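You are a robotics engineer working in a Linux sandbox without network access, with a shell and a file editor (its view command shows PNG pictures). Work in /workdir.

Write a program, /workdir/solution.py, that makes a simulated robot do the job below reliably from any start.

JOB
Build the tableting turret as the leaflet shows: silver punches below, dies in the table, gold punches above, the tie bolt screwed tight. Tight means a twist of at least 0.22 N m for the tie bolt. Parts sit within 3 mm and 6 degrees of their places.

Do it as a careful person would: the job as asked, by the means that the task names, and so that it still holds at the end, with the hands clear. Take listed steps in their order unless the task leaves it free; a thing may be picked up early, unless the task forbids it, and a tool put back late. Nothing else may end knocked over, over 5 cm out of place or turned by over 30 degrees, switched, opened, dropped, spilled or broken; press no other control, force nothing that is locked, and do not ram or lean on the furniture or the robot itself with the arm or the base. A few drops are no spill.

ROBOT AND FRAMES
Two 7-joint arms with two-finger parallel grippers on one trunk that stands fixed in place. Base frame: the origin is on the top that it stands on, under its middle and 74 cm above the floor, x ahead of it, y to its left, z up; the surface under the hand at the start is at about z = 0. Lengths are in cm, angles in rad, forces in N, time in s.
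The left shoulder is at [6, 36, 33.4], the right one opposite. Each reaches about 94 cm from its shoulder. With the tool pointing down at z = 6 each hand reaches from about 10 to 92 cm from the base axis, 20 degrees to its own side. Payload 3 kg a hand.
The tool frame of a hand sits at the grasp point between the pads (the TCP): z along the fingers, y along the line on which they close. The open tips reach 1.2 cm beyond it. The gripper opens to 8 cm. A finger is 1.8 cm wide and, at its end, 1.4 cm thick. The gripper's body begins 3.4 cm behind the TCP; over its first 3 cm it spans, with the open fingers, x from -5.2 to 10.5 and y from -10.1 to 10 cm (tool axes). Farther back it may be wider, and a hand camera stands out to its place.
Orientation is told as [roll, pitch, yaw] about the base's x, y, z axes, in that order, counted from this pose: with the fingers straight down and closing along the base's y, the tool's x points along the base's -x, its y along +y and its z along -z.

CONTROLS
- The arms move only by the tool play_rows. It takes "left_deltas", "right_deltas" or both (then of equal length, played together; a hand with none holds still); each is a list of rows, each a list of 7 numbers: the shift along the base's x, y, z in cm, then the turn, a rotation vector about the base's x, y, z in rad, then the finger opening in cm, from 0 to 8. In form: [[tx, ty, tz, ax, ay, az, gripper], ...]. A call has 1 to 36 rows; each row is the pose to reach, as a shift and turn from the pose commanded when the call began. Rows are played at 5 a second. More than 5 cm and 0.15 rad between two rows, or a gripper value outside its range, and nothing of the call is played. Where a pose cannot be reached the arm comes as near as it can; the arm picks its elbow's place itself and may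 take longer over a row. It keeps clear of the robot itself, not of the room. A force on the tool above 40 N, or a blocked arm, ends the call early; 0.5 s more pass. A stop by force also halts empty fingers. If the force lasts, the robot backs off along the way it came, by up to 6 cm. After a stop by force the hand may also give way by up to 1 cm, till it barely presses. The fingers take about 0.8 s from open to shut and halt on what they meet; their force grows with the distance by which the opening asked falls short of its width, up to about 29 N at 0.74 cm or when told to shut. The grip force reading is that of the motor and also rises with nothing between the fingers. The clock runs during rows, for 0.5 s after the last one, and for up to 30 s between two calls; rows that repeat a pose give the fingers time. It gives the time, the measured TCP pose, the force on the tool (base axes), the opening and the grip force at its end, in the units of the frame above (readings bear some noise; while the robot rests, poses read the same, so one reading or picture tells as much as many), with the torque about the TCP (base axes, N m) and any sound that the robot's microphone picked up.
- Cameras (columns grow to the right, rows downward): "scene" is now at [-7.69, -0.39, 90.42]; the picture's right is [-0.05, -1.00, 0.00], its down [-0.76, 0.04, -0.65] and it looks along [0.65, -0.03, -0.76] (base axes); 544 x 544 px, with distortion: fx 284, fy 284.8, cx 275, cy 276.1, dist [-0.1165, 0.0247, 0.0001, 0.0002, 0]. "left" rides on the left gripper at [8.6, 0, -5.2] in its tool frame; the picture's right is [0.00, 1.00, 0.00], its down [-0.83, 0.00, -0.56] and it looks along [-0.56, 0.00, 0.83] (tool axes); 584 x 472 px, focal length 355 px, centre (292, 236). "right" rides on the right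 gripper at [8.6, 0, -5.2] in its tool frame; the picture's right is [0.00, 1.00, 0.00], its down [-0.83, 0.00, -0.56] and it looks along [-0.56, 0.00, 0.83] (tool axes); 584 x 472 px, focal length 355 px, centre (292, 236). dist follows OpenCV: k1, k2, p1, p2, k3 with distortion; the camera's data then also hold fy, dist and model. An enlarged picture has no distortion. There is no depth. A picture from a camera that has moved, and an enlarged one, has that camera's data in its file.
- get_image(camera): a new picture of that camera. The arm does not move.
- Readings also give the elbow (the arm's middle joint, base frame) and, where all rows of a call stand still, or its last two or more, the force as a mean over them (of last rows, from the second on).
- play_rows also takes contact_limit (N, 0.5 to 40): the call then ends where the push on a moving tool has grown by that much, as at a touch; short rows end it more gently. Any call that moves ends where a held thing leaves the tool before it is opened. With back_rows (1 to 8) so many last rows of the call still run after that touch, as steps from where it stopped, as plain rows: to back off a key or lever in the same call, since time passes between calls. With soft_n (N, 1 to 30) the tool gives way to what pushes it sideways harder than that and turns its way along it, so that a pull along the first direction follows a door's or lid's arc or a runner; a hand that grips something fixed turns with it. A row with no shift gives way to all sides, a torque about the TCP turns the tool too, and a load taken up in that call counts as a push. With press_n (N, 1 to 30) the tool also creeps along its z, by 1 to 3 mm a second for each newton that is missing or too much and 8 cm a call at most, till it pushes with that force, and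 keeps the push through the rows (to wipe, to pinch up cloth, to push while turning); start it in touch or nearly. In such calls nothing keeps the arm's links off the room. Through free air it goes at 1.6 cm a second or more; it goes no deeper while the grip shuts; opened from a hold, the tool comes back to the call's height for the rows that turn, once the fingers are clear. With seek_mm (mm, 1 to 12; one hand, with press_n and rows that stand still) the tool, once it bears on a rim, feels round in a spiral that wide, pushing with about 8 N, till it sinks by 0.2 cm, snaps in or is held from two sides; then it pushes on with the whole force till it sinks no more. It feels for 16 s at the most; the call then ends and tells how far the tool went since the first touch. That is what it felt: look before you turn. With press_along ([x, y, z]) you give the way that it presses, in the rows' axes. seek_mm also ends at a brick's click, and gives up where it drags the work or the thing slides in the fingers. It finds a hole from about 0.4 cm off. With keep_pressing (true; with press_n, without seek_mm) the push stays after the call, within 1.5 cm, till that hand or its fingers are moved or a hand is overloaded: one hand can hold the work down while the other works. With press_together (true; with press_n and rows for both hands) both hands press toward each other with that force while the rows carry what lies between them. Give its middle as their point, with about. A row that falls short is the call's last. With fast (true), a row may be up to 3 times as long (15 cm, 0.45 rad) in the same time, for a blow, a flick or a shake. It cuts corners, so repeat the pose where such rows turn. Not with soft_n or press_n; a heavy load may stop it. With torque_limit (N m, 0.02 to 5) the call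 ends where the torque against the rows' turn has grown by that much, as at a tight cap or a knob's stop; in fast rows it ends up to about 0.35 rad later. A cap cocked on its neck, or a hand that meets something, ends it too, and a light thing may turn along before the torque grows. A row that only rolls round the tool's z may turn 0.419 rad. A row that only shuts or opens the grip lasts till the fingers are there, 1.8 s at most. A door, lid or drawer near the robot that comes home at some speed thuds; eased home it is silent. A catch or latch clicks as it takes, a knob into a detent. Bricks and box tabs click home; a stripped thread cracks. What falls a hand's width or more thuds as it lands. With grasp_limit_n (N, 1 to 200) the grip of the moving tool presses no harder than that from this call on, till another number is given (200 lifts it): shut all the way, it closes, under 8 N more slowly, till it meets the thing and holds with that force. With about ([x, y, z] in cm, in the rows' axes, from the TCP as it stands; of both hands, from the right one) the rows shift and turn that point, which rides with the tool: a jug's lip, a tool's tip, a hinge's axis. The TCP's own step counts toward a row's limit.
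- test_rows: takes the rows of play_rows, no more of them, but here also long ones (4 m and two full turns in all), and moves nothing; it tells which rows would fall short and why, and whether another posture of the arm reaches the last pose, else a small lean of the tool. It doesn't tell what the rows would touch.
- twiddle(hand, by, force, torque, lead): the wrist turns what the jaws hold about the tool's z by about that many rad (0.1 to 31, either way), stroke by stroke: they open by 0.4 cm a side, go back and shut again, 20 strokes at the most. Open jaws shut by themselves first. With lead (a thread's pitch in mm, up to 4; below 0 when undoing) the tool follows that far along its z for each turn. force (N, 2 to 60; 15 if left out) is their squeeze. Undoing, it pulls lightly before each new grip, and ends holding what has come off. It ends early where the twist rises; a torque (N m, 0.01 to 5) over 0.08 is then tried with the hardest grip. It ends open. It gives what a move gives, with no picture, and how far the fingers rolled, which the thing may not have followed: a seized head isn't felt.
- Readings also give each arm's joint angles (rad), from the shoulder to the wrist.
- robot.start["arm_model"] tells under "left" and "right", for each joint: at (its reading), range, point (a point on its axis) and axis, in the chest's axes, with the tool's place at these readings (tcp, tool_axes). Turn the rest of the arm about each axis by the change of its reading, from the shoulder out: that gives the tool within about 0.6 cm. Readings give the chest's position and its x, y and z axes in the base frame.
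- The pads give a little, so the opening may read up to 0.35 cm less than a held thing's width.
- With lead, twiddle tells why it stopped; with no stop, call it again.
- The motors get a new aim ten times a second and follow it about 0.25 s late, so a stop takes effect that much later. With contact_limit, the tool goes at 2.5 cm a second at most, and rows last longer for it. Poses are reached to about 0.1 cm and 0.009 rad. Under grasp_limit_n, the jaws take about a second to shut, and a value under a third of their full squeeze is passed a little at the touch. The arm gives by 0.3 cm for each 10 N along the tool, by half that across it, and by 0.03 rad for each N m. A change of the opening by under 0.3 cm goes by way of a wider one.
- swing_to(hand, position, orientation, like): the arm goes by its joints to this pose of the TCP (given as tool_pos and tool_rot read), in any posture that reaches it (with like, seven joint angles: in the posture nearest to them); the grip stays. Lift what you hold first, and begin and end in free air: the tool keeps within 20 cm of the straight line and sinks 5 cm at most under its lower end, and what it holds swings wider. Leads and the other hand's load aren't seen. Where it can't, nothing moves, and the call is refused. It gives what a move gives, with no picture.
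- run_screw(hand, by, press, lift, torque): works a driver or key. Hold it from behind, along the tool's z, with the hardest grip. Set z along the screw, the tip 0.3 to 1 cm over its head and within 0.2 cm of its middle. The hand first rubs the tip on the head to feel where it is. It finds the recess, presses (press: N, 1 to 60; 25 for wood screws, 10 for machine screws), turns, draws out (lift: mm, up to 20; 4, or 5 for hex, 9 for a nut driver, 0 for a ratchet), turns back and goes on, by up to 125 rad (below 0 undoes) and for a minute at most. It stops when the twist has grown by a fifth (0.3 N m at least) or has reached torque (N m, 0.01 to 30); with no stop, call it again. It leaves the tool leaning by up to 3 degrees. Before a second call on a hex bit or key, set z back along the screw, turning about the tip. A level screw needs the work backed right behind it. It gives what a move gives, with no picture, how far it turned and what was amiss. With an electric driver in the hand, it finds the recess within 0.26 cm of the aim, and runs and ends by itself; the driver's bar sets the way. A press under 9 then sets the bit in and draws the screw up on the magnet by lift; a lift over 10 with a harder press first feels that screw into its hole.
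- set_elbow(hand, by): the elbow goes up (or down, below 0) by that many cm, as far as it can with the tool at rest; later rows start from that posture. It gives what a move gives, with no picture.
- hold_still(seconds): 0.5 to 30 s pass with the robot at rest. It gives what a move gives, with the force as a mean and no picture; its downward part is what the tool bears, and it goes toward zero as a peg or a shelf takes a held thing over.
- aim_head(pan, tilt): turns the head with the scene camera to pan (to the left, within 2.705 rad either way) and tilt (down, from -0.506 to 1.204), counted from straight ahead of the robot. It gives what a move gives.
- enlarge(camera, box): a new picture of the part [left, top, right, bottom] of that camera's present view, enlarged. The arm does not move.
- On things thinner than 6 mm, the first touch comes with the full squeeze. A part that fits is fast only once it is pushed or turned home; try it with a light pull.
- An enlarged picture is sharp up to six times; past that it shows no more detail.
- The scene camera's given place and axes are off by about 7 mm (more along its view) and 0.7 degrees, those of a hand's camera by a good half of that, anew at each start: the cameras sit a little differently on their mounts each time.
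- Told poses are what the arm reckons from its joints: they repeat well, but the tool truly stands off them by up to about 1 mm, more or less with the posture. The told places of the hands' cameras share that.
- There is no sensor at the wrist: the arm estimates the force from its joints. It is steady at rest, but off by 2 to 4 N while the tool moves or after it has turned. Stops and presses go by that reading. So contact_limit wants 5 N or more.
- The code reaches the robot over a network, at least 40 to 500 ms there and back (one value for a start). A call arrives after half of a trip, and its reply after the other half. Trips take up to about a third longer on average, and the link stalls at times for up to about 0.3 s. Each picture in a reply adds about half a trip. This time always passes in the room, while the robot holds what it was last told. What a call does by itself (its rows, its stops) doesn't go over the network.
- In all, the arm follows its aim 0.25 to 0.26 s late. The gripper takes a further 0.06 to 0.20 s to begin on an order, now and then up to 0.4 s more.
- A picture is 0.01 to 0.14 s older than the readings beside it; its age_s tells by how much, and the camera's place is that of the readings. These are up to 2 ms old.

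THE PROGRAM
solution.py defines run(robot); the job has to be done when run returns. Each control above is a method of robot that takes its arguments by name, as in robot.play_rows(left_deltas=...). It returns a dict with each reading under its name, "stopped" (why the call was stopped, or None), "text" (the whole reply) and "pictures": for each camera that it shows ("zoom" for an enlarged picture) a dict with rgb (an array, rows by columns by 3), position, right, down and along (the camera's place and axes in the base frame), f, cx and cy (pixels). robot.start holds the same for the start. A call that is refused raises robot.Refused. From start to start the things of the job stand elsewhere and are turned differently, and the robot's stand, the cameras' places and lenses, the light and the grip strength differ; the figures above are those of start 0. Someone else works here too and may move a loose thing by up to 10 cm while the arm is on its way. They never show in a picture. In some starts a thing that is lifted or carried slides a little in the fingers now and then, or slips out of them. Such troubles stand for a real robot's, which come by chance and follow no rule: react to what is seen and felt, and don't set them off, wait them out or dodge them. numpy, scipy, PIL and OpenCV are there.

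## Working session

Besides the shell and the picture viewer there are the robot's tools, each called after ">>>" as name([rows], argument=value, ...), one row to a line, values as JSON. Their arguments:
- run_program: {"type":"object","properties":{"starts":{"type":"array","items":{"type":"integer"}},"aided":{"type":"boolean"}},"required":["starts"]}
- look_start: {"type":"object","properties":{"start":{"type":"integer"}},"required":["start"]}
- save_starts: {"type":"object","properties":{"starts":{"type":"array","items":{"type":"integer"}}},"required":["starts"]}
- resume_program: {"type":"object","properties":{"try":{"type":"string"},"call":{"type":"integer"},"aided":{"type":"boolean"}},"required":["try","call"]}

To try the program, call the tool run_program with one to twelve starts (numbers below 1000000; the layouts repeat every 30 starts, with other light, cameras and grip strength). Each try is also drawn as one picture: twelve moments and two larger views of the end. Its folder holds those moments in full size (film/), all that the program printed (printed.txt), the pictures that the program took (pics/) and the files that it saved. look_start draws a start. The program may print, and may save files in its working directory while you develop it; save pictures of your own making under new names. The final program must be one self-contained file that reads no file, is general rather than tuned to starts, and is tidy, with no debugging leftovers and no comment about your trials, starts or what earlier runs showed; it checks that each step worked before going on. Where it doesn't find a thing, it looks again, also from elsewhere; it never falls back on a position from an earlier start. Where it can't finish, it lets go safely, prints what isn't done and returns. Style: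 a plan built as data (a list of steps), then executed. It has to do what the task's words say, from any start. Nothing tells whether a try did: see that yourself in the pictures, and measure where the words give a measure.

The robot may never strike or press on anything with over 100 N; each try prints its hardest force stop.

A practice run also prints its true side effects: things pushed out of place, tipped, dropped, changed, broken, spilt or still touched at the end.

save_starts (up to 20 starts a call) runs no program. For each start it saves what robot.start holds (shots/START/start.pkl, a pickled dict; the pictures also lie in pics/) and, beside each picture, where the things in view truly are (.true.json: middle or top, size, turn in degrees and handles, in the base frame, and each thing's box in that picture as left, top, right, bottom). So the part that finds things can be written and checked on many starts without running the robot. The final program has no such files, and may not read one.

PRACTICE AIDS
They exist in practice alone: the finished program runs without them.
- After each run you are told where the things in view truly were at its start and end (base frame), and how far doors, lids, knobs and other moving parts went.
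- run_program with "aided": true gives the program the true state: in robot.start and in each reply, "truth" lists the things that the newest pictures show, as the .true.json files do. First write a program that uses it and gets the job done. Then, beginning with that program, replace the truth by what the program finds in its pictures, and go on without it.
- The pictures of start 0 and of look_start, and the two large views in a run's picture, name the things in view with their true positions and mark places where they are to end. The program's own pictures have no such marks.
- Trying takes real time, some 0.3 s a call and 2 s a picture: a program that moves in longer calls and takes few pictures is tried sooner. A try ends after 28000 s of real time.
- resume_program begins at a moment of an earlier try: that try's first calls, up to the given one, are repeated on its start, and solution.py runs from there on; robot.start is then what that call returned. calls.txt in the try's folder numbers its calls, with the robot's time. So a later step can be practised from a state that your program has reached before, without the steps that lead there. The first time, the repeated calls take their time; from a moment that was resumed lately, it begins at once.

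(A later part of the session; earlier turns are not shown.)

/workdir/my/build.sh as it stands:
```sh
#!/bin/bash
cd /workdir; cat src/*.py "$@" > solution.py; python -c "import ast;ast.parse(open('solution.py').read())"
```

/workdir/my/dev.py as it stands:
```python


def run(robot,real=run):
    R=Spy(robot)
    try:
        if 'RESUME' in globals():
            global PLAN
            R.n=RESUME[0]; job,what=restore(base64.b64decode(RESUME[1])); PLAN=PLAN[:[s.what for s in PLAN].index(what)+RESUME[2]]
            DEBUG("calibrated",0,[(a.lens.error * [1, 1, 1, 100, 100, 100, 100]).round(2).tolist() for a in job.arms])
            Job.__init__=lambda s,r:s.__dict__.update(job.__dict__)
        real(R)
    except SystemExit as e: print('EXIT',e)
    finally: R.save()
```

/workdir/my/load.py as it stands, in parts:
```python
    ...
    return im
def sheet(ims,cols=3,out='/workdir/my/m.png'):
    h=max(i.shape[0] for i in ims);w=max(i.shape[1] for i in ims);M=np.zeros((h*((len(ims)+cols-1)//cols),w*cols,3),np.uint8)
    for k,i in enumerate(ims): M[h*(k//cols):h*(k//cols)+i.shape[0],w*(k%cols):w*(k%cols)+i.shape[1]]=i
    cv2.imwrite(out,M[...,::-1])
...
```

>>> run_program(starts=[90,91,92,93,94,95,96,97,98,99,100,101])

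```text
start 90: the program ran to its end; ended at 736 s after 317 calls; force stops 0; side effects: none; picture: runs/036_start90/film.png
truly, at the start (base frame, cm): turret base middle [78.0, 0.5, 6.6], turned 89.0 degrees; die table middle [82.7, -15.6, 3.9], turned 82.0 degrees; punch guide middle [81.2, 17.1, 2.2], turned 21.0 degrees; lower punch middle [61.7, -31.5, 7.5], turned 86.0 degrees; ring die middle [58.4, -40.6, 1.1], turned -101.0 degrees; upper punch middle [59.7, 7.0, 7.5], turned 95.0 degrees; lower punch middle [62.1, -26.0, 7.5], turned 86.0 degrees; ring die middle [77.7, -49.0, 1.1], turned 178.0 degrees; upper punch middle [59.2, 12.5, 7.5], turned 95.0 degrees; lower punch middle [62.5, -20.5, 7.5], turned 86.0 degrees; ring die middle [93.7, -38.2, 1.1], turned -96.0 degrees; upper punch middle [58.7, 18.0, 7.5], turned 95.0 degrees; lower punch middle [62.9, -15.0, 7.5], turned 86.0 degrees; ring die middle [85.2, -31.8, 1.1], turned -165.0 degrees; upper punch middle [58.2, 23.5, 7.5], turned 95.0 degrees; tie bolt middle [55.3, -4.1, 1.2], turned 133.0 degrees
truly, at the end (base frame, cm): turret base middle [72.3, -2.0, 6.6], turned 87.0 degrees; die table middle [72.3, -2.0, 16.3], turned 88.0 degrees; punch guide middle [72.3, -2.0, 21.6], turned -1.0 degrees; lower punch middle [68.5, -1.8, 7.9], turned 87.0 degrees; upper punch middle [76.1, -2.1, 21.2], turned 178.0 degrees; lower punch middle [72.1, -5.8, 7.9], turned 57.0 degrees; upper punch middle [72.2, -5.8, 21.2], turned 64.0 degrees; lower punch middle [72.5, 1.7, 7.9], turned 72.0 degrees; upper punch middle [72.4, 1.8, 21.2], turned 78.0 degrees; lower punch middle [76.1, -2.2, 7.9], turned 115.0 degrees; upper punch middle [68.5, -1.9, 21.2], turned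 31.0 degrees; tie bolt middle [72.3, -2.0, 19.3], turned -6.0 degrees
The turret is built.

start 91: the program ran to its end; ended at 799 s after 338 calls; force stops 0; side effects: none; picture: runs/036_start91/film.png
truly, at the start (base frame, cm): turret base middle [25.5, 3.0, 6.6], turned -90.0 degrees; die table middle [16.1, 18.7, 3.9], turned -91.0 degrees; punch guide middle [24.9, -18.3, 2.2], turned -100.0 degrees; lower punch middle [41.5, 34.3, 7.5], turned -87.0 degrees; ring die middle [40.2, 2.8, 1.1], turned 176.0 degrees; upper punch middle [45.9, -5.3, 7.5], turned -102.0 degrees; lower punch middle [41.8, 28.8, 7.5], turned -87.0 degrees; ring die middle [25.1, 34.6, 1.5], turned 137.0 degrees; upper punch middle [44.7, -10.7, 7.5], turned -102.0 degrees; lower punch middle [42.1, 23.4, 7.5], turned -87.0 degrees; ring die middle [28.4, 14.2, 1.1], turned 115.0 degrees; upper punch middle [43.5, -16.1, 7.5], turned -102.0 degrees; lower punch middle [42.5, 17.9, 7.5], turned -87.0 degrees; ring die middle [35.8, 42.3, 1.1], turned 82.0 degrees; upper punch middle [42.3, -21.4, 7.5], turned -102.0 degrees; tie bolt middle [31.5, -40.8, 1.2], turned 117.0 degrees
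truly, at the end (base frame, cm): turret base middle [25.5, 3.0, 6.6], turned -90.0 degrees; die table middle [25.5, 3.0, 16.2], turned 0.0 degrees; punch guide middle [25.5, 3.0, 21.6], turned -91.0 degrees; lower punch middle [21.7, 3.0, 7.9], turned -98.0 degrees; upper punch middle [29.3, 2.9, 21.2], turned -15.0 degrees; lower punch middle [25.5, 6.8, 7.9], turned -131.0 degrees; ring die middle [25.5, 6.8, 14.3], turned -108.0 degrees; upper punch middle [25.5, 6.8, 21.2], turned -104.0 degrees; ring die middle [29.3, 2.9, 14.3], turned 100.0 degrees; upper punch middle [25.4, -0.8, 21.2], turned -92.0 degrees; lower punch middle [29.3, 3.0, 7.9], turned -123.0 degrees; ring die middle [21.7, 3.0, 14.3], turned 15.0 degrees; upper punch middle [21.7, 3.1, 21.2], turned -15.0 degrees; tie bolt middle [25.5, 3.0, 19.3], turned -93.0 degrees
fit lower punch 1 of 4: the lower punch slipped out of the left hand
fit lower punch 4 of 4: the lower punch slipped out of the left hand
The turret is built.

start 92: the program ran to its end; ended at 1110 s after 421 calls; force stops 0; side effects: none; picture: runs/036_start92/film.png
truly, at the start (base frame, cm): turret base middle [77.4, -1.1, 6.6], turned 99.0 degrees; die table middle [75.5, -18.6, 3.9], turned 105.0 degrees; punch guide middle [86.2, 23.6, 2.2], turned 95.0 degrees; lower punch middle [60.2, -31.2, 7.5], turned 82.0 degrees; ring die middle [88.6, -13.1, 1.1], turned -167.0 degrees; upper punch middle [60.9, -3.5, 7.5], turned 88.0 degrees; lower punch middle [61.0, -25.8, 7.5], turned 82.0 degrees; ring die middle [86.7, -36.1, 1.1], turned -91.0 degrees; upper punch middle [61.1, 2.0, 7.5], turned 88.0 degrees; lower punch middle [61.8, -20.3, 7.5], turned 82.0 degrees; ring die middle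 [73.9, -36.6, 1.5], turned -60.0 degrees; upper punch middle [61.3, 7.5, 7.5], turned 88.0 degrees; lower punch middle [62.5, -14.9, 7.5], turned 82.0 degrees; ring die middle [51.3, -37.1, 1.1], turned -132.0 degrees; upper punch middle [61.5, 13.0, 7.5], turned 88.0 degrees; tie bolt middle [59.0, 33.4, 1.2], turned -2.0 degrees
truly, at the end (base frame, cm): turret base middle [73.2, -3.6, 6.6], turned 103.0 degrees; die table middle [75.0, 42.1, 3.9], turned -91.0 degrees; punch guide middle [86.2, 23.6, 2.2], turned 95.0 degrees; lower punch middle [74.0, -7.3, 7.9], turned 118.0 degrees; ring die middle [88.6, -13.1, 1.1], turned -167.0 degrees; upper punch middle [60.9, -3.5, 7.5], turned 88.0 degrees; lower punch middle [73.3, 1.3, 7.9], turned 57.0 degrees; ring die middle [86.7, -36.1, 1.1], turned -91.0 degrees; upper punch middle [61.1, 2.0, 7.5], turned 88.0 degrees; lower punch middle [76.9, -2.7, 7.9], turned 117.0 degrees; ring die middle [73.9, -36.6, 1.5], turned -60.0 degrees; upper punch middle [61.3, 7.5, 7.5], turned 88.0 degrees; ring die middle [51.3, -37.1, 1.1], turned -132.0 degrees; upper punch middle [61.5, 13.0, 7.5], turned 88.0 degrees; tie bolt middle [59.0, 33.4, 1.2], turned -2.0 degrees
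fit lower punch 1 of 4: the lower punch slipped out of the left hand
fit lower punch 4 of 4: the lower punch does not rest at its place
fit lower punch 4 of 4: no lower punch can be taken to its seat
fit lower punch 4 of 4: no lower punch can be taken to its seat
fit lower punch 4 of 4: no lower punch can be taken to its seat
fit lower punch 4 of 4: no lower punch can be taken to its seat
find the parts: the lower punch could not be found
find the parts: the lower punch could not be found
fit lower punch 4 of 4: no lower punch can be taken to its seat
Not done: fit lower punch 4 of 4; check the lower punches; fit the die table; check the die table over the punches; fit ring die 1 of 4; fit ring die 2 of 4; fit ring die 3 of 4; fit ring die 4 of 4; check the dies; fit the punch guide; fit the tie bolt; screw the tie bolt tight; fit upper punch 1 of 4; fit upper punch 2 of 4; fit upper punch 3 of 4; fit upper punch 4 of 4; check the upper punches

start 93: the program ran to its end; ended at 837 s after 331 calls; force stops 0; side effects: none; picture: runs/036_start93/film.png
truly, at the start (base frame, cm): turret base middle [85.9, -1.0, 6.6], turned 84.0 degrees; die table middle [75.5, -18.5, 3.9], turned 111.0 degrees; punch guide middle [80.8, 20.4, 2.2], turned -91.0 degrees; lower punch middle [55.0, -28.7, 7.5], turned 80.0 degrees; ring die middle [81.3, -37.9, 1.5], turned 148.0 degrees; upper punch middle [65.1, 4.2, 7.5], turned 83.0 degrees; lower punch middle [56.0, -23.3, 7.5], turned 80.0 degrees; ring die middle [78.0, -32.0, 1.5], turned 105.0 degrees; upper punch middle [65.8, 9.7, 7.5], turned 83.0 degrees; lower punch middle [56.9, -17.9, 7.5], turned 80.0 degrees; ring die middle [65.3, -47.6, 1.1], turned 50.0 degrees; upper punch middle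 [66.4, 15.1, 7.5], turned 83.0 degrees; lower punch middle [57.9, -12.5, 7.5], turned 80.0 degrees; ring die middle [59.0, -35.9, 1.1], turned 103.0 degrees; upper punch middle [67.1, 20.6, 7.5], turned 83.0 degrees; tie bolt middle [58.2, 18.3, 1.2], turned -2.0 degrees
truly, at the end (base frame, cm): turret base middle [74.7, -4.0, 6.6], turned 82.0 degrees; die table middle [74.7, -4.0, 16.3], turned 81.0 degrees; punch guide middle [74.7, -4.0, 21.6], turned -99.0 degrees; lower punch middle [71.0, -3.4, 7.9], turned 138.0 degrees; ring die middle [75.3, -0.2, 14.3], turned -175.0 degrees; upper punch middle [70.9, -3.4, 21.2], turned 80.0 degrees; lower punch middle [75.3, -0.2, 7.9], turned 79.0 degrees; ring die middle [78.5, -4.5, 14.3], turned 141.0 degrees; upper punch middle [74.1, -7.7, 21.2], turned 95.0 degrees; lower punch middle [78.5, -4.5, 7.9], turned 167.0 degrees; upper punch middle [78.4, -4.5, 21.2], turned 38.0 degrees; lower punch middle [74.2, -7.7, 7.9], turned 174.0 degrees; ring die middle [71.0, -3.4, 14.3], turned 125.0 degrees; upper punch middle [75.3, -0.2, 21.2], turned 116.0 degrees; tie bolt middle [74.7, -4.0, 19.3], turned -116.0 degrees
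The turret is built.

start 94: the program ran to its end; ended at 807 s after 330 calls; force stops 0; side effects: none; picture: runs/036_start94/film.png
truly, at the start (base frame, cm): turret base middle [74.5, -3.0, 6.6], turned 90.0 degrees; die table middle [89.9, -5.3, 3.9], turned 88.0 degrees; punch guide middle [86.2, 12.1, 2.2], turned -3.0 degrees; lower punch middle [60.7, -32.6, 7.5], turned 89.0 degrees; ring die middle [93.2, -27.1, 1.1], turned -177.0 degrees; upper punch middle [60.8, 4.2, 7.5], turned 87.0 degrees; lower punch middle [60.8, -27.1, 7.5], turned 89.0 degrees; ring die middle [81.3, -15.0, 1.1], turned 111.0 degrees; upper punch middle [61.1, 9.7, 7.5], turned 87.0 degrees; lower punch middle [61.0, -21.6, 7.5], turned 89.0 degrees; ring die middle [92.4, -21.4, 1.1], turned 175.0 degrees; upper punch middle [61.4, 15.2, 7.5], turned 87.0 degrees; lower punch middle [61.1, -16.2, 7.5], turned 89.0 degrees; ring die middle [69.8, -38.7, 1.5], turned -58.0 degrees; upper punch middle [61.7, 20.7, 7.5], turned 87.0 degrees; tie bolt middle [52.4, 15.6, 1.2], turned 32.0 degrees
truly, at the end (base frame, cm): turret base middle [72.7, -3.2, 6.6], turned 92.0 degrees; die table middle [72.7, -3.2, 16.2], turned 93.0 degrees; punch guide middle [72.7, -3.2, 21.6], turned 3.0 degrees; lower punch middle [68.9, -3.4, 7.9], turned 90.0 degrees; ring die middle [68.9, -3.4, 14.3], turned 158.0 degrees; upper punch middle [68.9, -3.4, 21.2], turned 89.0 degrees; lower punch middle [72.9, -7.0, 7.9], turned 77.0 degrees; ring die middle [72.6, 0.6, 14.3], turned -22.0 degrees; upper punch middle [72.9, -6.9, 21.2], turned 105.0 degrees; lower punch middle [72.6, 0.6, 7.9], turned 59.0 degrees; upper punch middle [72.6, 0.6, 21.2], turned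 63.0 degrees; upper punch middle [76.5, -3.0, 21.2], turned 33.0 degrees; tie bolt middle [72.7, -3.2, 19.3], turned -52.0 degrees
The turret is built.

start 95: the program ran to its end; ended at 757 s after 345 calls; force stops 0; side effects: none; picture: runs/036_start95/film.png
truly, at the start (base frame, cm): turret base middle [78.8, -0.9, 6.6], turned 116.0 degrees; die table middle [84.6, -20.0, 3.9], turned -95.0 degrees; punch guide middle [80.7, 22.5, 2.2], turned -167.0 degrees; lower punch middle [61.0, -31.2, 7.5], turned 90.0 degrees; ring die middle [70.8, -22.6, 1.1], turned -73.0 degrees; upper punch middle [54.0, -3.4, 7.5], turned 80.0 degrees; lower punch middle [61.0, -25.7, 7.5], turned 90.0 degrees; ring die middle [52.6, -22.5, 1.1], turned -173.0 degrees; upper punch middle [55.0, 2.0, 7.5], turned 80.0 degrees; lower punch middle [61.0, -20.2, 7.5], turned 90.0 degrees; ring die middle [93.1, -42.8, 1.1], turned 166.0 degrees; upper punch middle [55.9, 7.4, 7.5], turned 80.0 degrees; lower punch middle [61.0, -14.7, 7.5], turned 90.0 degrees; ring die middle [64.2, -45.2, 1.1], turned -15.0 degrees; upper punch middle [56.9, 12.9, 7.5], turned 80.0 degrees; tie bolt middle [61.2, 32.2, 1.2], turned -125.0 degrees
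truly, at the end (base frame, cm): turret base middle [73.0, -4.2, 6.6], turned 117.0 degrees; die table middle [73.0, -4.2, 16.3], turned -152.0 degrees; punch guide middle [72.9, -4.2, 21.6], turned -152.0 degrees; lower punch middle [69.6, -6.0, 7.9], turned 87.0 degrees; upper punch middle [69.6, -6.0, 21.2], turned 44.0 degrees; lower punch middle [71.2, -0.8, 7.9], turned 115.0 degrees; ring die middle [71.2, -0.8, 14.3], turned -59.0 degrees; upper punch middle [71.1, -0.8, 21.2], turned 119.0 degrees; lower punch middle [76.4, -2.4, 7.9], turned 135.0 degrees; ring die middle [69.6, -6.0, 14.3], turned -167.0 degrees; upper punch middle [76.3, -2.4, 21.2], turned 70.0 degrees; lower punch middle [74.8, -7.6, 7.9], turned 162.0 degrees; ring die middle [74.7, -7.5, 14.3], turned -19.0 degrees; upper punch middle [74.7, -7.5, 21.2], turned 97.0 degrees; tie bolt middle [73.0, -4.2, 19.3], turned 18.0 degrees
fit upper punch 2 of 4: the upper punch slipped out of the right hand
The turret is built.

start 96: the program ran to its end; ended at 910 s after 380 calls; force stops 0; side effects: none; picture: runs/036_start96/film.png
truly, at the start (base frame, cm): turret base middle [75.6, -2.5, 6.6], turned 95.0 degrees; die table middle [73.3, -18.8, 3.9], turned 94.0 degrees; punch guide middle [71.5, 26.3, 2.2], turned 77.0 degrees; lower punch middle [56.3, -28.9, 7.5], turned 79.0 degrees; ring die middle [75.3, -35.9, 1.5], turned 158.0 degrees; upper punch middle [55.9, -2.8, 7.5], turned 80.0 degrees; lower punch middle [57.4, -23.5, 7.5], turned 79.0 degrees; ring die middle [44.5, -34.1, 1.1], turned -41.0 degrees; upper punch middle [56.9, 2.6, 7.5], turned 80.0 degrees; lower punch middle [58.5, -18.1, 7.5], turned 79.0 degrees; ring die middle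 [83.5, -20.4, 1.1], turned -13.0 degrees; upper punch middle [57.9, 8.0, 7.5], turned 80.0 degrees; lower punch middle [59.5, -12.7, 7.5], turned 79.0 degrees; ring die middle [73.8, -47.2, 1.1], turned 160.0 degrees; upper punch middle [58.9, 13.4, 7.5], turned 80.0 degrees; tie bolt middle [51.7, 29.8, 1.2], turned 151.0 degrees
truly, at the end (base frame, cm): turret base middle [71.6, 1.6, 6.6], turned 92.0 degrees; die table middle [71.6, 1.6, 16.2], turned 92.0 degrees; punch guide middle [71.6, 1.5, 21.6], turned 92.0 degrees; lower punch middle [67.8, 1.4, 7.9], turned -18.0 degrees; upper punch middle [75.3, 1.6, 21.2], turned 3.0 degrees; lower punch middle [71.7, -2.2, 7.9], turned 104.0 degrees; ring die middle [71.7, -2.2, 14.3], turned -124.0 degrees; upper punch middle [71.7, -2.2, 21.2], turned 127.0 degrees; lower punch middle [71.5, 5.4, 7.9], turned 122.0 degrees; ring die middle [67.8, 1.4, 14.3], turned -123.0 degrees; upper punch middle [71.4, 5.3, 21.2], turned 58.0 degrees; upper punch middle [67.8, 1.4, 21.2], turned 106.0 degrees; tie bolt middle [71.6, 1.6, 19.3], turned -65.0 degrees
bring the turret base within reach: the turret base is not where it should be
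fit ring die 3 of 4: the ring die slipped out of the right hand
fit ring die 3 of 4: the ring die slipped out of the right hand
fit ring die 4 of 4: the ring die slipped out of the right hand
The turret is built.

start 97: the program ran to its end; ended at 791 s after 341 calls; force stops 0; side effects: none; picture: runs/036_start97/film.png
truly, at the start (base frame, cm): turret base middle [76.3, -0.1, 6.6], turned 10.0 degrees; die table middle [78.8, -19.7, 3.9], turned 93.0 degrees; punch guide middle [78.1, 25.5, 2.2], turned 118.0 degrees; lower punch middle [62.4, -31.6, 7.5], turned 96.0 degrees; ring die middle [87.6, -33.0, 1.1], turned 10.0 degrees; upper punch middle [61.1, -1.8, 7.5], turned 108.0 degrees; lower punch middle [61.8, -26.1, 7.5], turned 96.0 degrees; ring die middle [85.0, -48.3, 1.1], turned 41.0 degrees; upper punch middle [59.4, 3.4, 7.5], turned 108.0 degrees; lower punch middle [61.2, -20.6, 7.5], turned 96.0 degrees; ring die middle [56.4, -8.7, 1.1], turned 87.0 degrees; upper punch middle [57.7, 8.7, 7.5], turned 108.0 degrees; lower punch middle [60.6, -15.2, 7.5], turned 96.0 degrees; ring die middle [60.0, -40.4, 1.1], turned 166.0 degrees; upper punch middle [55.9, 13.9, 7.5], turned 108.0 degrees; tie bolt middle [55.7, 36.4, 1.2], turned 45.0 degrees
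truly, at the end (base frame, cm): turret base middle [72.3, 3.0, 6.6], turned 11.0 degrees; die table middle [72.3, 3.0, 16.3], turned 101.0 degrees; punch guide middle [72.2, 3.0, 21.6], turned 100.0 degrees; lower punch middle [68.5, 2.3, 7.9], turned 104.0 degrees; ring die middle [73.0, -0.7, 14.3], turned 112.0 degrees; upper punch middle [71.6, 6.7, 21.2], turned 40.0 degrees; lower punch middle [73.0, -0.7, 7.9], turned 65.0 degrees; ring die middle [68.5, 2.3, 14.3], turned 81.0 degrees; upper punch middle [72.9, -0.7, 21.2], turned 70.0 degrees; lower punch middle [71.5, 6.7, 7.9], turned 138.0 degrees; upper punch middle [76.0, 3.7, 21.2], turned -7.0 degrees; upper punch middle [68.5, 2.3, 21.2], turned 71.0 degrees; tie bolt middle [72.3, 3.0, 19.3], turned 55.0 degrees
fit the tie bolt: the tie bolt slipped out of the left hand
The turret is built.

start 98: the program ran to its end; ended at 862 s after 363 calls; force stops 0; side effects: none; picture: runs/036_start98/film.png
truly, at the start (base frame, cm): turret base middle [75.6, -0.3, 6.6], turned 82.0 degrees; die table middle [75.0, -19.5, 3.9], turned 102.0 degrees; punch guide middle [86.0, 21.8, 2.2], turned -64.0 degrees; lower punch middle [61.6, -35.2, 7.5], turned 89.0 degrees; ring die middle [49.4, -29.9, 1.1], turned 154.0 degrees; upper punch middle [61.0, 3.0, 7.5], turned 90.0 degrees; lower punch middle [61.7, -29.7, 7.5], turned 89.0 degrees; ring die middle [53.5, -13.1, 1.1], turned -114.0 degrees; upper punch middle [61.0, 8.5, 7.5], turned 90.0 degrees; lower punch middle [61.8, -24.2, 7.5], turned 89.0 degrees; ring die middle [72.5, -46.7, 1.1], turned 81.0 degrees; upper punch middle [61.0, 14.0, 7.5], turned 90.0 degrees; lower punch middle [62.0, -18.7, 7.5],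 turned 89.0 degrees; ring die middle [87.1, -14.1, 1.1], turned -150.0 degrees; upper punch middle [61.0, 19.5, 7.5], turned 90.0 degrees; tie bolt middle [54.3, -1.6, 1.2], turned -174.0 degrees
truly, at the end (base frame, cm): turret base middle [72.2, -2.6, 6.6], turned 81.0 degrees; die table middle [72.2, -2.6, 16.3], turned 171.0 degrees; punch guide middle [72.2, -2.6, 21.6], turned -99.0 degrees; lower punch middle [68.5, -2.0, 7.9], turned 157.0 degrees; upper punch middle [68.5, -2.0, 21.2], turned 75.0 degrees; lower punch middle [71.6, -6.4, 7.9], turned 111.0 degrees; upper punch middle [71.6, -6.4, 21.2], turned 85.0 degrees; lower punch middle [72.9, 1.2, 7.9], turned -175.0 degrees; upper punch middle [72.8, 1.2, 21.2], turned 53.0 degrees; lower punch middle [76.0, -3.2, 7.9], turned 110.0 degrees; upper punch middle [76.0, -3.2, 21.2], turned 29.0 degrees; tie bolt middle [72.2, -2.6, 19.3], turned -42.0 degrees
fit ring die 3 of 4: the fingers did not close on the ring die
fit upper punch 1 of 4: the upper punch slipped out of the right hand
The turret is built.

start 99: the program ran to its end; ended at 771 s after 322 calls; force stops 0; side effects: none; picture: runs/036_start99/film.png
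truly, at the start (base frame, cm): turret base middle [82.5, -1.5, 6.6], turned -18.0 degrees; die table middle [75.5, -19.5, 3.9], turned 99.0 degrees; punch guide middle [78.8, 23.2, 2.2], turned 110.0 degrees; lower punch middle [54.6, -25.6, 7.5], turned 66.0 degrees; ring die middle [54.9, -35.3, 1.1], turned 27.0 degrees; upper punch middle [58.1, -1.7, 7.5], turned 86.0 degrees; lower punch middle [56.8, -20.6, 7.5], turned 66.0 degrees; ring die middle [77.4, -37.7, 1.5], turned 64.0 degrees; upper punch middle [58.6, 3.8, 7.5], turned 86.0 degrees; lower punch middle [59.1, -15.6, 7.5], turned 66.0 degrees; ring die middle [60.6, -41.0, 1.1], turned 72.0 degrees; upper punch middle [59.0, 9.2, 7.5], turned 86.0 degrees; lower punch middle [61.4, -10.6, 7.5], turned 66.0 degrees; ring die middle [88.0, -25.6, 1.1], turned 24.0 degrees; upper punch middle [59.4, 14.7, 7.5], turned 86.0 degrees; tie bolt middle [68.1, 40.1, 1.2], turned 77.0 degrees
truly, at the end (base frame, cm): turret base middle [73.2, -4.4, 6.6], turned -18.0 degrees; die table middle [73.2, -4.4, 16.3], turned 74.0 degrees; punch guide middle [73.2, -4.4, 21.6], turned 76.0 degrees; lower punch middle [69.5, -3.3, 7.9], turned 129.0 degrees; ring die middle [72.2, -8.1, 14.3], turned 57.0 degrees; upper punch middle [69.5, -3.5, 21.2], turned 64.0 degrees; lower punch middle [72.1, -8.0, 7.9], turned 87.0 degrees; ring die middle [76.8, -5.5, 14.3], turned 93.0 degrees; upper punch middle [74.1, -0.7, 21.2], turned 56.0 degrees; lower punch middle [76.8, -5.5, 7.9], turned 72.0 degrees; upper punch middle [76.8, -5.3, 21.2], turned 169.0 degrees; lower punch middle [74.3, -0.8, 7.9], turned 87.0 degrees; ring die middle [69.6, -3.4, 14.3], turned 37.0 degrees; upper punch middle [72.3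, -8.1, 21.2], turned 29.0 degrees; tie bolt middle [73.2, -4.4, 19.3], turned -60.0 degrees
The turret is built.

start 100: the program ran to its end; ended at 876 s after 344 calls; force stops 0; side effects: none; picture: runs/036_start100/film.png
truly, at the start (base frame, cm): turret base middle [24.8, -7.4, 6.6], turned -92.0 degrees; die table middle [28.8, 9.6, 3.9], turned -74.0 degrees; punch guide middle [22.6, -28.9, 2.2], turned -164.0 degrees; lower punch middle [44.1, 22.7, 7.5], turned -90.0 degrees; ring die middle [8.4, 9.8, 1.1], turned -11.0 degrees; upper punch middle [38.5, -16.7, 7.5], turned -92.0 degrees; lower punch middle [44.2, 17.2, 7.5], turned -90.0 degrees; ring die middle [36.1, 32.0, 1.1], turned 115.0 degrees; upper punch middle [38.3, -22.2, 7.5], turned -92.0 degrees; lower punch middle [44.2, 11.7, 7.5], turned -90.0 degrees; ring die middle [15.2, 3.7, 1.1], turned -6.0 degrees; upper punch middle [38.1, -27.7, 7.5], turned -92.0 degrees; lower punch middle [44.2, 6.2, 7.5], turned -90.0 degrees; ring die middle [27.4, 28.2, 1.5], turned 146.0 degrees; upper punch middle [37.9, -33.2, 7.5], turned -92.0 degrees; tie bolt middle [45.9, -29.9, 1.2], turned 175.0 degrees
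truly, at the end (base frame, cm): turret base middle [24.8, -7.4, 6.6], turned -92.0 degrees; die table middle [24.8, -7.4, 16.3], turned -93.0 degrees; punch guide middle [24.8, -7.4, 21.6], turned 85.0 degrees; lower punch middle [21.0, -7.2, 7.9], turned -176.0 degrees; ring die middle [25.0, -3.6, 14.3], turned 44.0 degrees; upper punch middle [28.6, -7.7, 21.2], turned -27.0 degrees; lower punch middle [25.0, -3.6, 7.9], turned -119.0 degrees; upper punch middle [25.1, -3.6, 21.2], turned -105.0 degrees; upper punch middle [24.5, -11.2, 21.2], turned -92.0 degrees; ring die middle [21.0, -7.2, 14.3], turned 50.0 degrees; upper punch middle [21.0, -7.1, 21.2], turned 177.0 degrees; tie bolt middle [24.8, -7.4, 19.3], turned -89.0 degrees
The turret is built.

start 101: the program ran to its end; ended at 1621 s after 517 calls; force stops 0; side effects: none; picture: runs/036_start101/film.png
truly, at the start (base frame, cm): turret base middle [81.9, 5.0, 6.6], turned -86.0 degrees; die table middle [72.6, -14.7, 3.9], turned -95.0 degrees; punch guide middle [84.7, 24.6, 2.2], turned -70.0 degrees; lower punch middle [57.9, -28.8, 7.5], turned 101.0 degrees; ring die middle [58.4, -37.3, 1.1], turned 71.0 degrees; upper punch middle [61.4, 5.9, 7.5], turned 87.0 degrees; lower punch middle [56.9, -23.4, 7.5], turned 101.0 degrees; ring die middle [69.5, -24.9, 1.1], turned 153.0 degrees; upper punch middle [61.7, 11.4, 7.5], turned 87.0 degrees; lower punch middle [55.8, -18.0, 7.5], turned 101.0 degrees; ring die middle [63.6, -49.1, 1.1], turned -102.0 degrees; upper punch middle [62.0, 16.8, 7.5], turned 87.0 degrees; lower punch middle [54.8, -12.6, 7.5], turned 101.0 degrees; ring die middle [88.3, -6.4, 1.1], turned -90.0 degrees; upper punch middle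 [62.3, 22.3, 7.5], turned 87.0 degrees; tie bolt middle [49.7, 27.4, 1.2], turned 154.0 degrees
truly, at the end (base frame, cm): turret base middle [75.5, 9.9, 6.6], turned -87.0 degrees; die table middle [75.4, 9.9, 16.3], turned -176.0 degrees; punch guide middle [75.4, 9.9, 21.6], turned -85.0 degrees; lower punch middle [71.7, 9.6, 7.9], turned 4.0 degrees; ring die middle [71.7, 9.6, 14.3], turned 112.0 degrees; upper punch middle [75.7, 6.1, 21.2], turned 128.0 degrees; lower punch middle [75.7, 6.1, 7.9], turned 123.0 degrees; upper punch middle [75.1, 13.7, 21.2], turned 41.0 degrees; ring die middle [75.7, 6.1, 14.3], turned 173.0 degrees; upper punch middle [79.2, 10.2, 21.2], turned -38.0 degrees; lower punch middle [75.2, 13.6, 7.9], turned 153.0 degrees; upper punch middle [71.7, 9.5, 21.2], turned 108.0 degrees; tie bolt middle [75.5, 9.9, 19.3], turned -70.0 degrees
bring the turret base within reach: the turret base is not where it should be
fit ring die 1 of 4: the ring die slipped out of the right hand
fit ring die 1 of 4: the ring die slipped out of the right hand
fit ring die 1 of 4: the ring die slipped out of the left hand
fit ring die 3 of 4: the ring die slipped out of the right hand
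fit ring die 4 of 4: no ring die can be taken to its seat
fit ring die 4 of 4: the ring die slipped out of the right hand
The turret is built.
```

View /workdir/runs/036_start92/film.png

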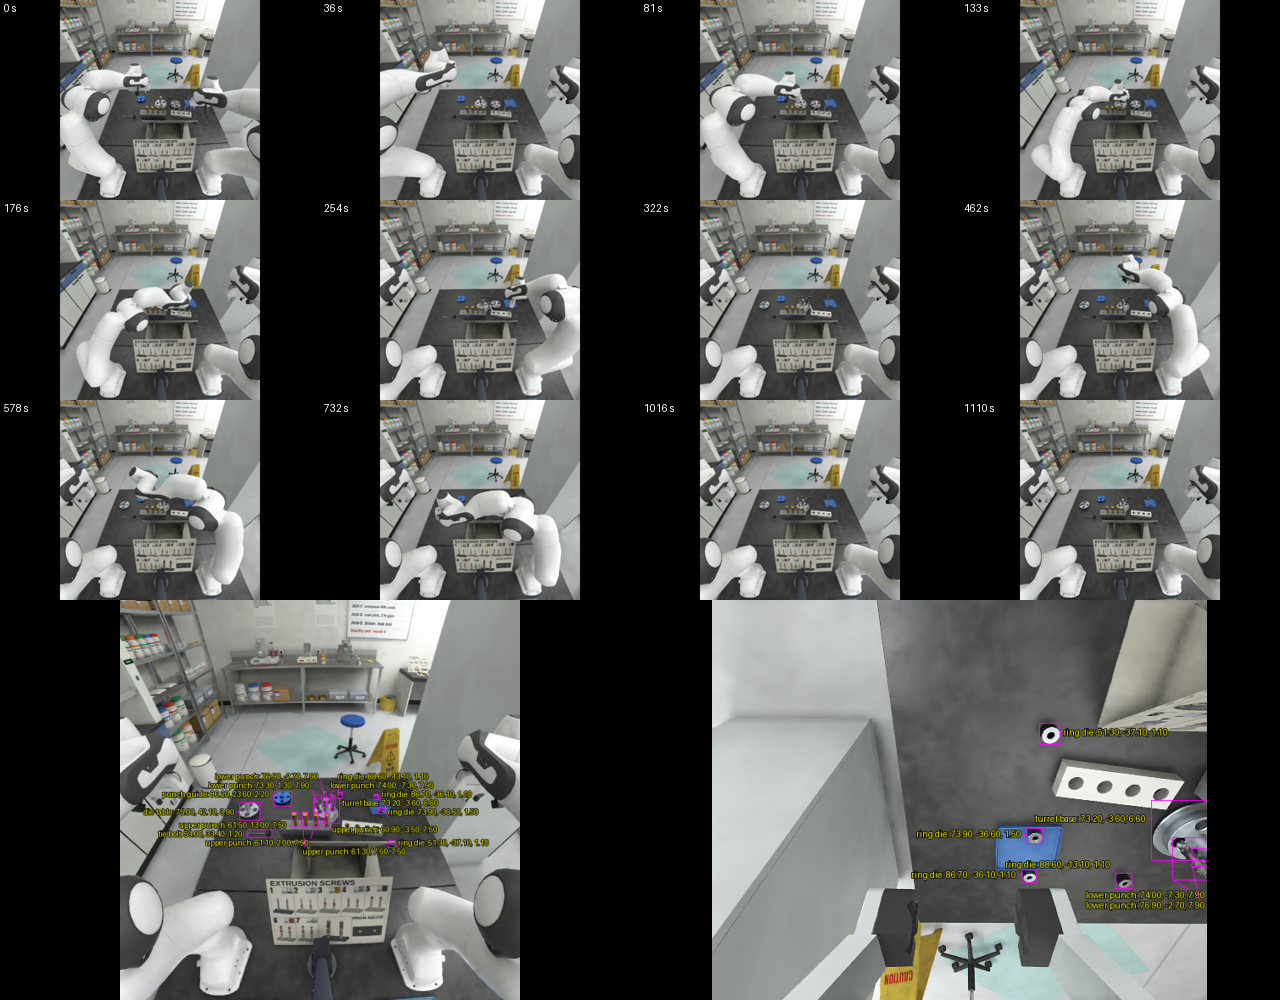

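```bash
cd /workdir; cp solution.py /tmp/solution_036.py; cp solution.py my/solution_036.txt; ls runs/036_start92 runs/036_start92/film; ls runs/036_start92/pics/*.png | wc -l; cat my/calls.py my/mshow.py my/resume.py; cat my/spy.py
```

```text
runs/036_start92:
calls.txt
film
film.png
pics
printed.txt
solution.py

runs/036_start92/film:
00_0s.png
01_36s.png
02_81s.png
03_133s.png
04_176s.png
05_254s.png
06_322s.png
07_462s.png
08_578s.png
09_732s.png
10_1016s.png
11_1110s.png
148
import sys,pickle
D=pickle.load(open(f'/workdir/runs/{sys.argv[1]}/log.pkl','rb'))
for i in range(int(sys.argv[2]),int(sys.argv[3])+1):
    k,a,r=D['log'][i-1];h=a.get('hand') or a.get('camera') or ('left' if 'left_deltas' in a else 'right')
    if k=='get_image' or isinstance(r,str): print(i,k,h,r if isinstance(r,str) else ''); continue
    print(i,k,h,r[h+'_tool_pos'],r[h+'_tool_rot'],'F',r[h+'_contact_force'],'w',r[h+'_width'],(r['stopped'] or '')[:70])
# mshow.py run:n,n run:n ...
exec(open('/workdir/my/st.py').read())
ims=[]
for a in sys.argv[1:]:
    run,ns=a.split(':')
    ims+=[cv2.putText(cv2.resize(draw(p,[]),None,fx=.75,fy=.75,interpolation=cv2.INTER_AREA),f'{run[9:]}:{p.n}',(3,16),0,.6,(255,255,0),2) for p in logpics(run,list(map(int,ns.split(','))))]
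sheet(ims,2 if len(ims) in(2,4) else 3)
# resume.py run call [steps] [extra files]: builds a solution.py that goes on from a kept state
import sys,pickle,base64,os
S=pickle.load(open(f'/workdir/runs/{sys.argv[1]}/states.pkl','rb'));n=int(sys.argv[2])
open('/tmp/res.py','w').write(f'\nRESUME={(n,base64.b64encode(S[n]),int(sys.argv[3]) if len(sys.argv)>3 else 99)!r}\n')
os.system('/workdir/my/build.sh my/spy.py /tmp/res.py my/dev.py '+' '.join(sys.argv[4:]))
import pickle,time,traceback
KN={k.name:k for k in (BASE,TABLE,GUIDE,LOWER,UPPER,DIE,BOLT)}
def r2(v,n=2): return np.round(v,n).tolist()
SPY=None; OFFLINE='S0' in globals(); OUT=None if OFFLINE else open('debug.txt','w',1)
def DEBUG(*a): print(f'[{SPY.n} {SPY.st["time"]:.0f}s cpu{time.process_time():.0f}]',*a,file=OUT)
class Spy:
    def __init__(s,r):
        global SPY; SPY=s
        s.r=r; s.start=r.start; s.Refused=r.Refused; s.truth=r.start.get('truth'); s.log=[]; s.n=0; s.st=r.start
    def __getattr__(s,k):
        def f(**a):
            s.n+=1
            try: r=getattr(s.r,k)(**a)
            except s.Refused as e:
                s.log.append((k,a,str(e))); raise
            if r.get('truth') is not None and k=='get_image': s.truth=r['truth']
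            s.log.append((k,a,r if k=='get_image' else {x:v for x,v in r.items() if x!='pictures'}))
            if 'time' in r and k!='get_image':
                s.st=r
                ex=[l[:150] for l in r['text'].split('\n') if l and not l.startswith(('left_','right_','time','chest','head pan','left joints','right joints')) and 'as much as was asked' not in l]
                if ex: DEBUG('    #',k,ex)
            return r
        return f
    def true(s,thing,truth=None):
        c=[t for t in truth or s.truth or [] if t['name']==thing.kind.name]
        if not c: return None
        t=min(c,key=lambda t:norm(t['centre']-thing.middle))
        return 'off',r2(thing.middle-t['centre']),'tilt',t['tilt'],*(['yaw',round(np.degrees(wrap(heading(thing.pose)-np.radians(t['yaw']),QUARTER)),1)] if thing.kind.period else [])
    def save(s):
        if not OFFLINE: pickle.dump(dict(start=s.start,log=s.log),open('log.pkl','wb')); pickle.dump(STATES,open('states.pkl','wb'))
import io,zlib,base64
class Keeper(pickle.Pickler):
    def persistent_id(s,o):
        if isinstance(o,Spy): return 'SPY'
        if isinstance(o,Kind): return [k for k,v in globals().items() if v is o][0]
        if isinstance(o,type) and globals().get(o.__name__) is o and o is not Rotation: return o.__name__
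class Loader(pickle.Unpickler):
    def persistent_load(s,k): return globals()[k]
STATES={}
def keep(job,step):
    f=io.BytesIO(); Keeper(f).dump((job,step.what)); STATES.setdefault(SPY.n,zlib.compress(f.getvalue())); return ''
def DEBUG_STEP(job,step,done):
    if step not in done: DEBUG("STEP",step.what,keep(job,step))
def restore(b): return Loader(io.BytesIO(zlib.decompress(b))).load()
```

```bash
cd /workdir; my/build.sh my/spy.py my/dev.py
```

```text
(no output)
```

>>> run_program(starts=[92,101,96], aided=true)

```text
start 92: the program ran to its end; ended at 876 s after 332 calls; force stops 0; side effects: none; picture: runs/037_start92/film.png
truly, at the start (base frame, cm): turret base middle [77.4, -1.1, 6.6], turned 99.0 degrees; die table middle [75.5, -18.6, 3.9], turned 105.0 degrees; punch guide middle [86.2, 23.6, 2.2], turned 95.0 degrees; lower punch middle [60.2, -31.2, 7.5], turned 82.0 degrees; ring die middle [88.6, -13.1, 1.1], turned -167.0 degrees; upper punch middle [60.9, -3.5, 7.5], turned 88.0 degrees; lower punch middle [61.0, -25.8, 7.5], turned 82.0 degrees; ring die middle [86.7, -36.1, 1.1], turned -91.0 degrees; upper punch middle [61.1, 2.0, 7.5], turned 88.0 degrees; lower punch middle [61.8, -20.3, 7.5], turned 82.0 degrees; ring die middle [73.9, -36.6, 1.5], turned -60.0 degrees; upper punch middle [61.3, 7.5, 7.5], turned 88.0 degrees; lower punch middle [62.5, -14.9, 7.5], turned 82.0 degrees; ring die middle [51.3, -37.1, 1.1], turned -132.0 degrees; upper punch middle [61.5, 13.0, 7.5], turned 88.0 degrees; tie bolt middle [59.0, 33.4, 1.2], turned -2.0 degrees
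truly, at the end (base frame, cm): turret base middle [73.3, -3.5, 6.6], turned 103.0 degrees; die table middle [73.3, -3.5, 16.3], turned 103.0 degrees; punch guide middle [73.3, -3.5, 21.6], turned 102.0 degrees; lower punch middle [69.6, -4.4, 7.9], turned 90.0 degrees; upper punch middle [69.6, -4.3, 21.2], turned 66.0 degrees; lower punch middle [74.2, -7.2, 7.9], turned 74.0 degrees; upper punch middle [72.5, 0.2, 21.2], turned 77.0 degrees; lower punch middle [77.0, -2.6, 7.9], turned 104.0 degrees; upper punch middle [77.1, -2.7, 21.2], turned -178.0 degrees; lower punch middle [72.4, 0.2, 7.9], turned 125.0 degrees; upper punch middle [74.1, -7.2, 21.2], turned 46.0 degrees; tie bolt middle [73.3, -3.5, 19.3], turned 18.0 degrees
fit lower punch 1 of 4: the lower punch slipped out of the left hand
The turret is built.

start 101: the program ran to its end; ended at 1034 s after 363 calls; force stops 0; side effects: none; picture: runs/037_start101/film.png
truly, at the start (base frame, cm): turret base middle [81.9, 5.0, 6.6], turned -86.0 degrees; die table middle [72.6, -14.7, 3.9], turned -95.0 degrees; punch guide middle [84.7, 24.6, 2.2], turned -70.0 degrees; lower punch middle [57.9, -28.8, 7.5], turned 101.0 degrees; ring die middle [58.4, -37.3, 1.1], turned 71.0 degrees; upper punch middle [61.4, 5.9, 7.5], turned 87.0 degrees; lower punch middle [56.9, -23.4, 7.5], turned 101.0 degrees; ring die middle [69.5, -24.9, 1.1], turned 153.0 degrees; upper punch middle [61.7, 11.4, 7.5], turned 87.0 degrees; lower punch middle [55.8, -18.0, 7.5], turned 101.0 degrees; ring die middle [63.6, -49.1, 1.1], turned -102.0 degrees; upper punch middle [62.0, 16.8, 7.5], turned 87.0 degrees; lower punch middle [54.8, -12.6, 7.5], turned 101.0 degrees; ring die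 middle [88.3, -6.4, 1.1], turned -90.0 degrees; upper punch middle [62.3, 22.3, 7.5], turned 87.0 degrees; tie bolt middle [49.7, 27.4, 1.2], turned 154.0 degrees
truly, at the end (base frame, cm): turret base middle [73.4, 5.0, 6.6], turned -88.0 degrees; die table middle [73.4, 5.0, 16.3], turned -177.0 degrees; punch guide middle [73.4, 5.0, 21.6], turned -86.0 degrees; lower punch middle [69.6, 4.8, 7.9], turned 7.0 degrees; upper punch middle [73.1, 8.8, 21.2], turned 35.0 degrees; lower punch middle [73.6, 1.2, 7.9], turned 122.0 degrees; upper punch middle [73.6, 1.2, 21.2], turned 63.0 degrees; ring die middle [73.6, 1.2, 14.3], turned -69.0 degrees; upper punch middle [77.2, 5.2, 21.2], turned -34.0 degrees; lower punch middle [73.2, 8.8, 7.9], turned 56.0 degrees; ring die middle [69.6, 4.8, 14.3], turned -147.0 degrees; upper punch middle [69.6, 4.7, 21.2], turned 107.0 degrees; tie bolt middle [73.4, 5.0, 19.3], turned -17.0 degrees
fit lower punch 2 of 4: the lower punch slipped out of the left hand
fit upper punch 1 of 4: the upper punch slipped out of the left hand
The turret is built.

start 96: the program ran to its end; ended at 768 s after 327 calls; force stops 0; side effects: none; picture: runs/037_start96/film.png
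truly, at the start (base frame, cm): turret base middle [75.6, -2.5, 6.6], turned 95.0 degrees; die table middle [73.3, -18.8, 3.9], turned 94.0 degrees; punch guide middle [71.5, 26.3, 2.2], turned 77.0 degrees; lower punch middle [56.3, -28.9, 7.5], turned 79.0 degrees; ring die middle [75.3, -35.9, 1.5], turned 158.0 degrees; upper punch middle [55.9, -2.8, 7.5], turned 80.0 degrees; lower punch middle [57.4, -23.5, 7.5], turned 79.0 degrees; ring die middle [44.5, -34.1, 1.1], turned -41.0 degrees; upper punch middle [56.9, 2.6, 7.5], turned 80.0 degrees; lower punch middle [58.5, -18.1, 7.5], turned 79.0 degrees; ring die middle [83.5, -20.4, 1.1], turned -13.0 degrees; upper punch middle [57.9, 8.0, 7.5], turned 80.0 degrees; lower punch middle [59.5, -12.7, 7.5], turned 79.0 degrees; ring die middle [73.8, -47.2, 1.1], turned 160.0 degrees; upper punch middle [58.9, 13.4, 7.5], turned 80.0 degrees; tie bolt middle [51.7, 29.8, 1.2], turned 151.0 degrees
truly, at the end (base frame, cm): turret base middle [72.8, -3.2, 6.6], turned 97.0 degrees; die table middle [72.7, -3.2, 16.2], turned 97.0 degrees; punch guide middle [72.7, -3.3, 21.6], turned 97.0 degrees; lower punch middle [68.9, -3.7, 7.9], turned 156.0 degrees; upper punch middle [69.0, -3.7, 21.2], turned 41.0 degrees; lower punch middle [73.2, -7.0, 7.9], turned 113.0 degrees; ring die middle [69.0, -3.7, 14.3], turned -125.0 degrees; upper punch middle [72.3, 0.5, 21.2], turned 73.0 degrees; lower punch middle [72.3, 0.5, 7.9], turned 124.0 degrees; upper punch middle [73.1, -7.0, 21.2], turned 107.0 degrees; lower punch middle [76.5, -2.8, 7.9], turned 20.0 degrees; upper punch middle [76.5, -2.8, 21.2], turned 40.0 degrees; tie bolt middle [72.8, -3.2, 19.3], turned -61.0 degrees
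fit upper punch 1 of 4: the upper punch slipped out of the right hand
The turret is built.
```

```bash
cd /workdir; sed -n '1,3p;100,135p' runs/036_start92/calls.txt | cut -c1-260; ls runs/036_start92/pics | sed -n '1,4p;70,90p' | tr '\n' ' '; cat runs/036_start92/pics/$(ls runs/036_start92/pics | grep json | sed -n 40p)
```

```text
1 1.5 s play_rows
2 3.1 s play_rows
3 5.9 s swing_to
100 259.8 s play_rows
101 261.4 s play_rows
102 263.7 s swing_to
103 265.4 s swing_to
104 265.8 s get_image
105 268.1 s play_rows
106 271.3 s play_rows
107 273.6 s play_rows
108 275.1 s play_rows
109 276.7 s play_rows
110 277.0 s get_image
111 281.5 s swing_to
112 284.8 s swing_to
113 287.8 s swing_to
114 288.9 s swing_to
115 289.2 s get_image
116 291.1 s play_rows
117 293.5 s play_rows
118 294.9 s play_rows
119 297.2 s play_rows
120 300.4 s swing_to
121 302.7 s swing_to
122 305.8 s swing_to
123 306.2 s get_image
124 308.6 s play_rows
125 311.7 s play_rows
126 314.1 s play_rows
127 315.8 s play_rows
128 316.1 s get_image
129 322.2 s swing_to
130 325.4 s swing_to
131 325.7 s get_image
132 327.5 s play_rows
133 329.9 s play_rows
134 331.5 s play_rows
135 333.0 s play_rows
000_left.json 000_left.png 000_right.json 000_right.png 150_left.png 155_left.json 155_left.png 159_right.json 159_right.png 168_right.json 168_right.png 170_left.json 170_left.png 173_right.json 173_right.png 175_left.json 175_left.png 182_right.json 182_right.png 186_right.json 186_right.png 189_right.json 189_right.png 191_right.json 191_right.png {"position": [68.58, -6.54, 26.55], "right": [0.9463, -0.3231, 0.004], "down": [-0.267, -0.789, -0.5534], "along": [0.182, 0.5225, -0.833], "f": 355.3, "cx": 292.0, "cy": 236.0, "age_s": 0.018}
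```

```bash
cd /workdir; sed -n '136,215p' runs/036_start92/calls.txt | awk '{printf "%s:%s(%s) ", $1,substr($4,1,3),int($2)}'; cat > my/raw.py <<'E'
# raw.py run n,n,n [scale]
import sys,glob,cv2,numpy as np
ims=[];s=float(sys.argv[3]) if len(sys.argv)>3 else .75
for n in sys.argv[2].split(','):
    f=glob.glob(f'/workdir/runs/{sys.argv[1]}/pics/{int(n):03d}_*.png')[0]
    ims.append(cv2.putText(cv2.resize(cv2.imread(f),None,fx=s,fy=s,interpolation=cv2.INTER_AREA),f.split('/')[-1],(3,16),0,.6,(0,255,255),2))
c=2 if len(ims) in (2,4) else 3
while len(ims)%c: ims.append(ims[0]*0)
cv2.imwrite('/workdir/my/m.png',np.vstack([np.hstack(ims[i:i+c]) for i in range(0,len(ims),c)]))
E
ls runs/036_start92/pics/*.png | sed 's/.*\///;s/.png//' | sed -n '28,52p' | tr '\n' ' '
```

```text
136:swi(334) 137:swi(337) 138:swi(339) 139:get(340) 140:swi(344) 141:get(344) 142:swi(349) 143:swi(350) 144:get(350) 145:swi(355) 146:get(356) 147:pla(359) 148:pla(362) 149:pla(364) 150:pla(365) 151:pla(367) 152:get(367) 153:swi(371) 154:swi(372) 155:swi(375) 156:get(376) 157:swi(380) 158:get(381) 159:swi(388) 160:get(388) 161:swi(392) 162:get(392) 163:swi(396) 164:get(396) 165:swi(401) 166:get(401) 167:swi(406) 168:get(407) 169:swi(411) 170:get(411) 171:swi(416) 172:get(416) 173:swi(418) 174:get(419) 175:swi(434) 176:get(434) 177:swi(438) 178:get(438) 179:swi(445) 180:get(445) 181:swi(449) 182:get(449) 183:swi(453) 184:get(453) 185:swi(462) 186:get(462) 187:swi(468) 188:get(468) 189:swi(472) 190:swi(474) 191:swi(479) 192:get(479) 193:swi(484) 194:get(484) 195:swi(489) 196:swi(492) 197:swi(495) 198:get(496) 199:swi(501) 200:swi(504) 201:get(505) 202:swi(509) 203:swi(513) 204:get(513) 205:swi(517) 206:get(518) 207:swi(521) 208:swi(523) 209:swi(528) 210:get(528) 211:swi(533) 212:swi(536) 213:get(536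) 214:swi(541) 215:get(541) 102_left 110_left 117_left 121_right 128_right 135_right 141_left 150_left 155_left 159_right 168_right 170_left 173_right 175_left 182_right 186_right 189_right 191_right 193_right 195_right 198_right 200_right 202_right 204_right 206_right 
```

```bash
cd /workdir; python my/raw.py 036_start92 159,168,170,173,175,182,186,189,191
```

```text
(no output)
```

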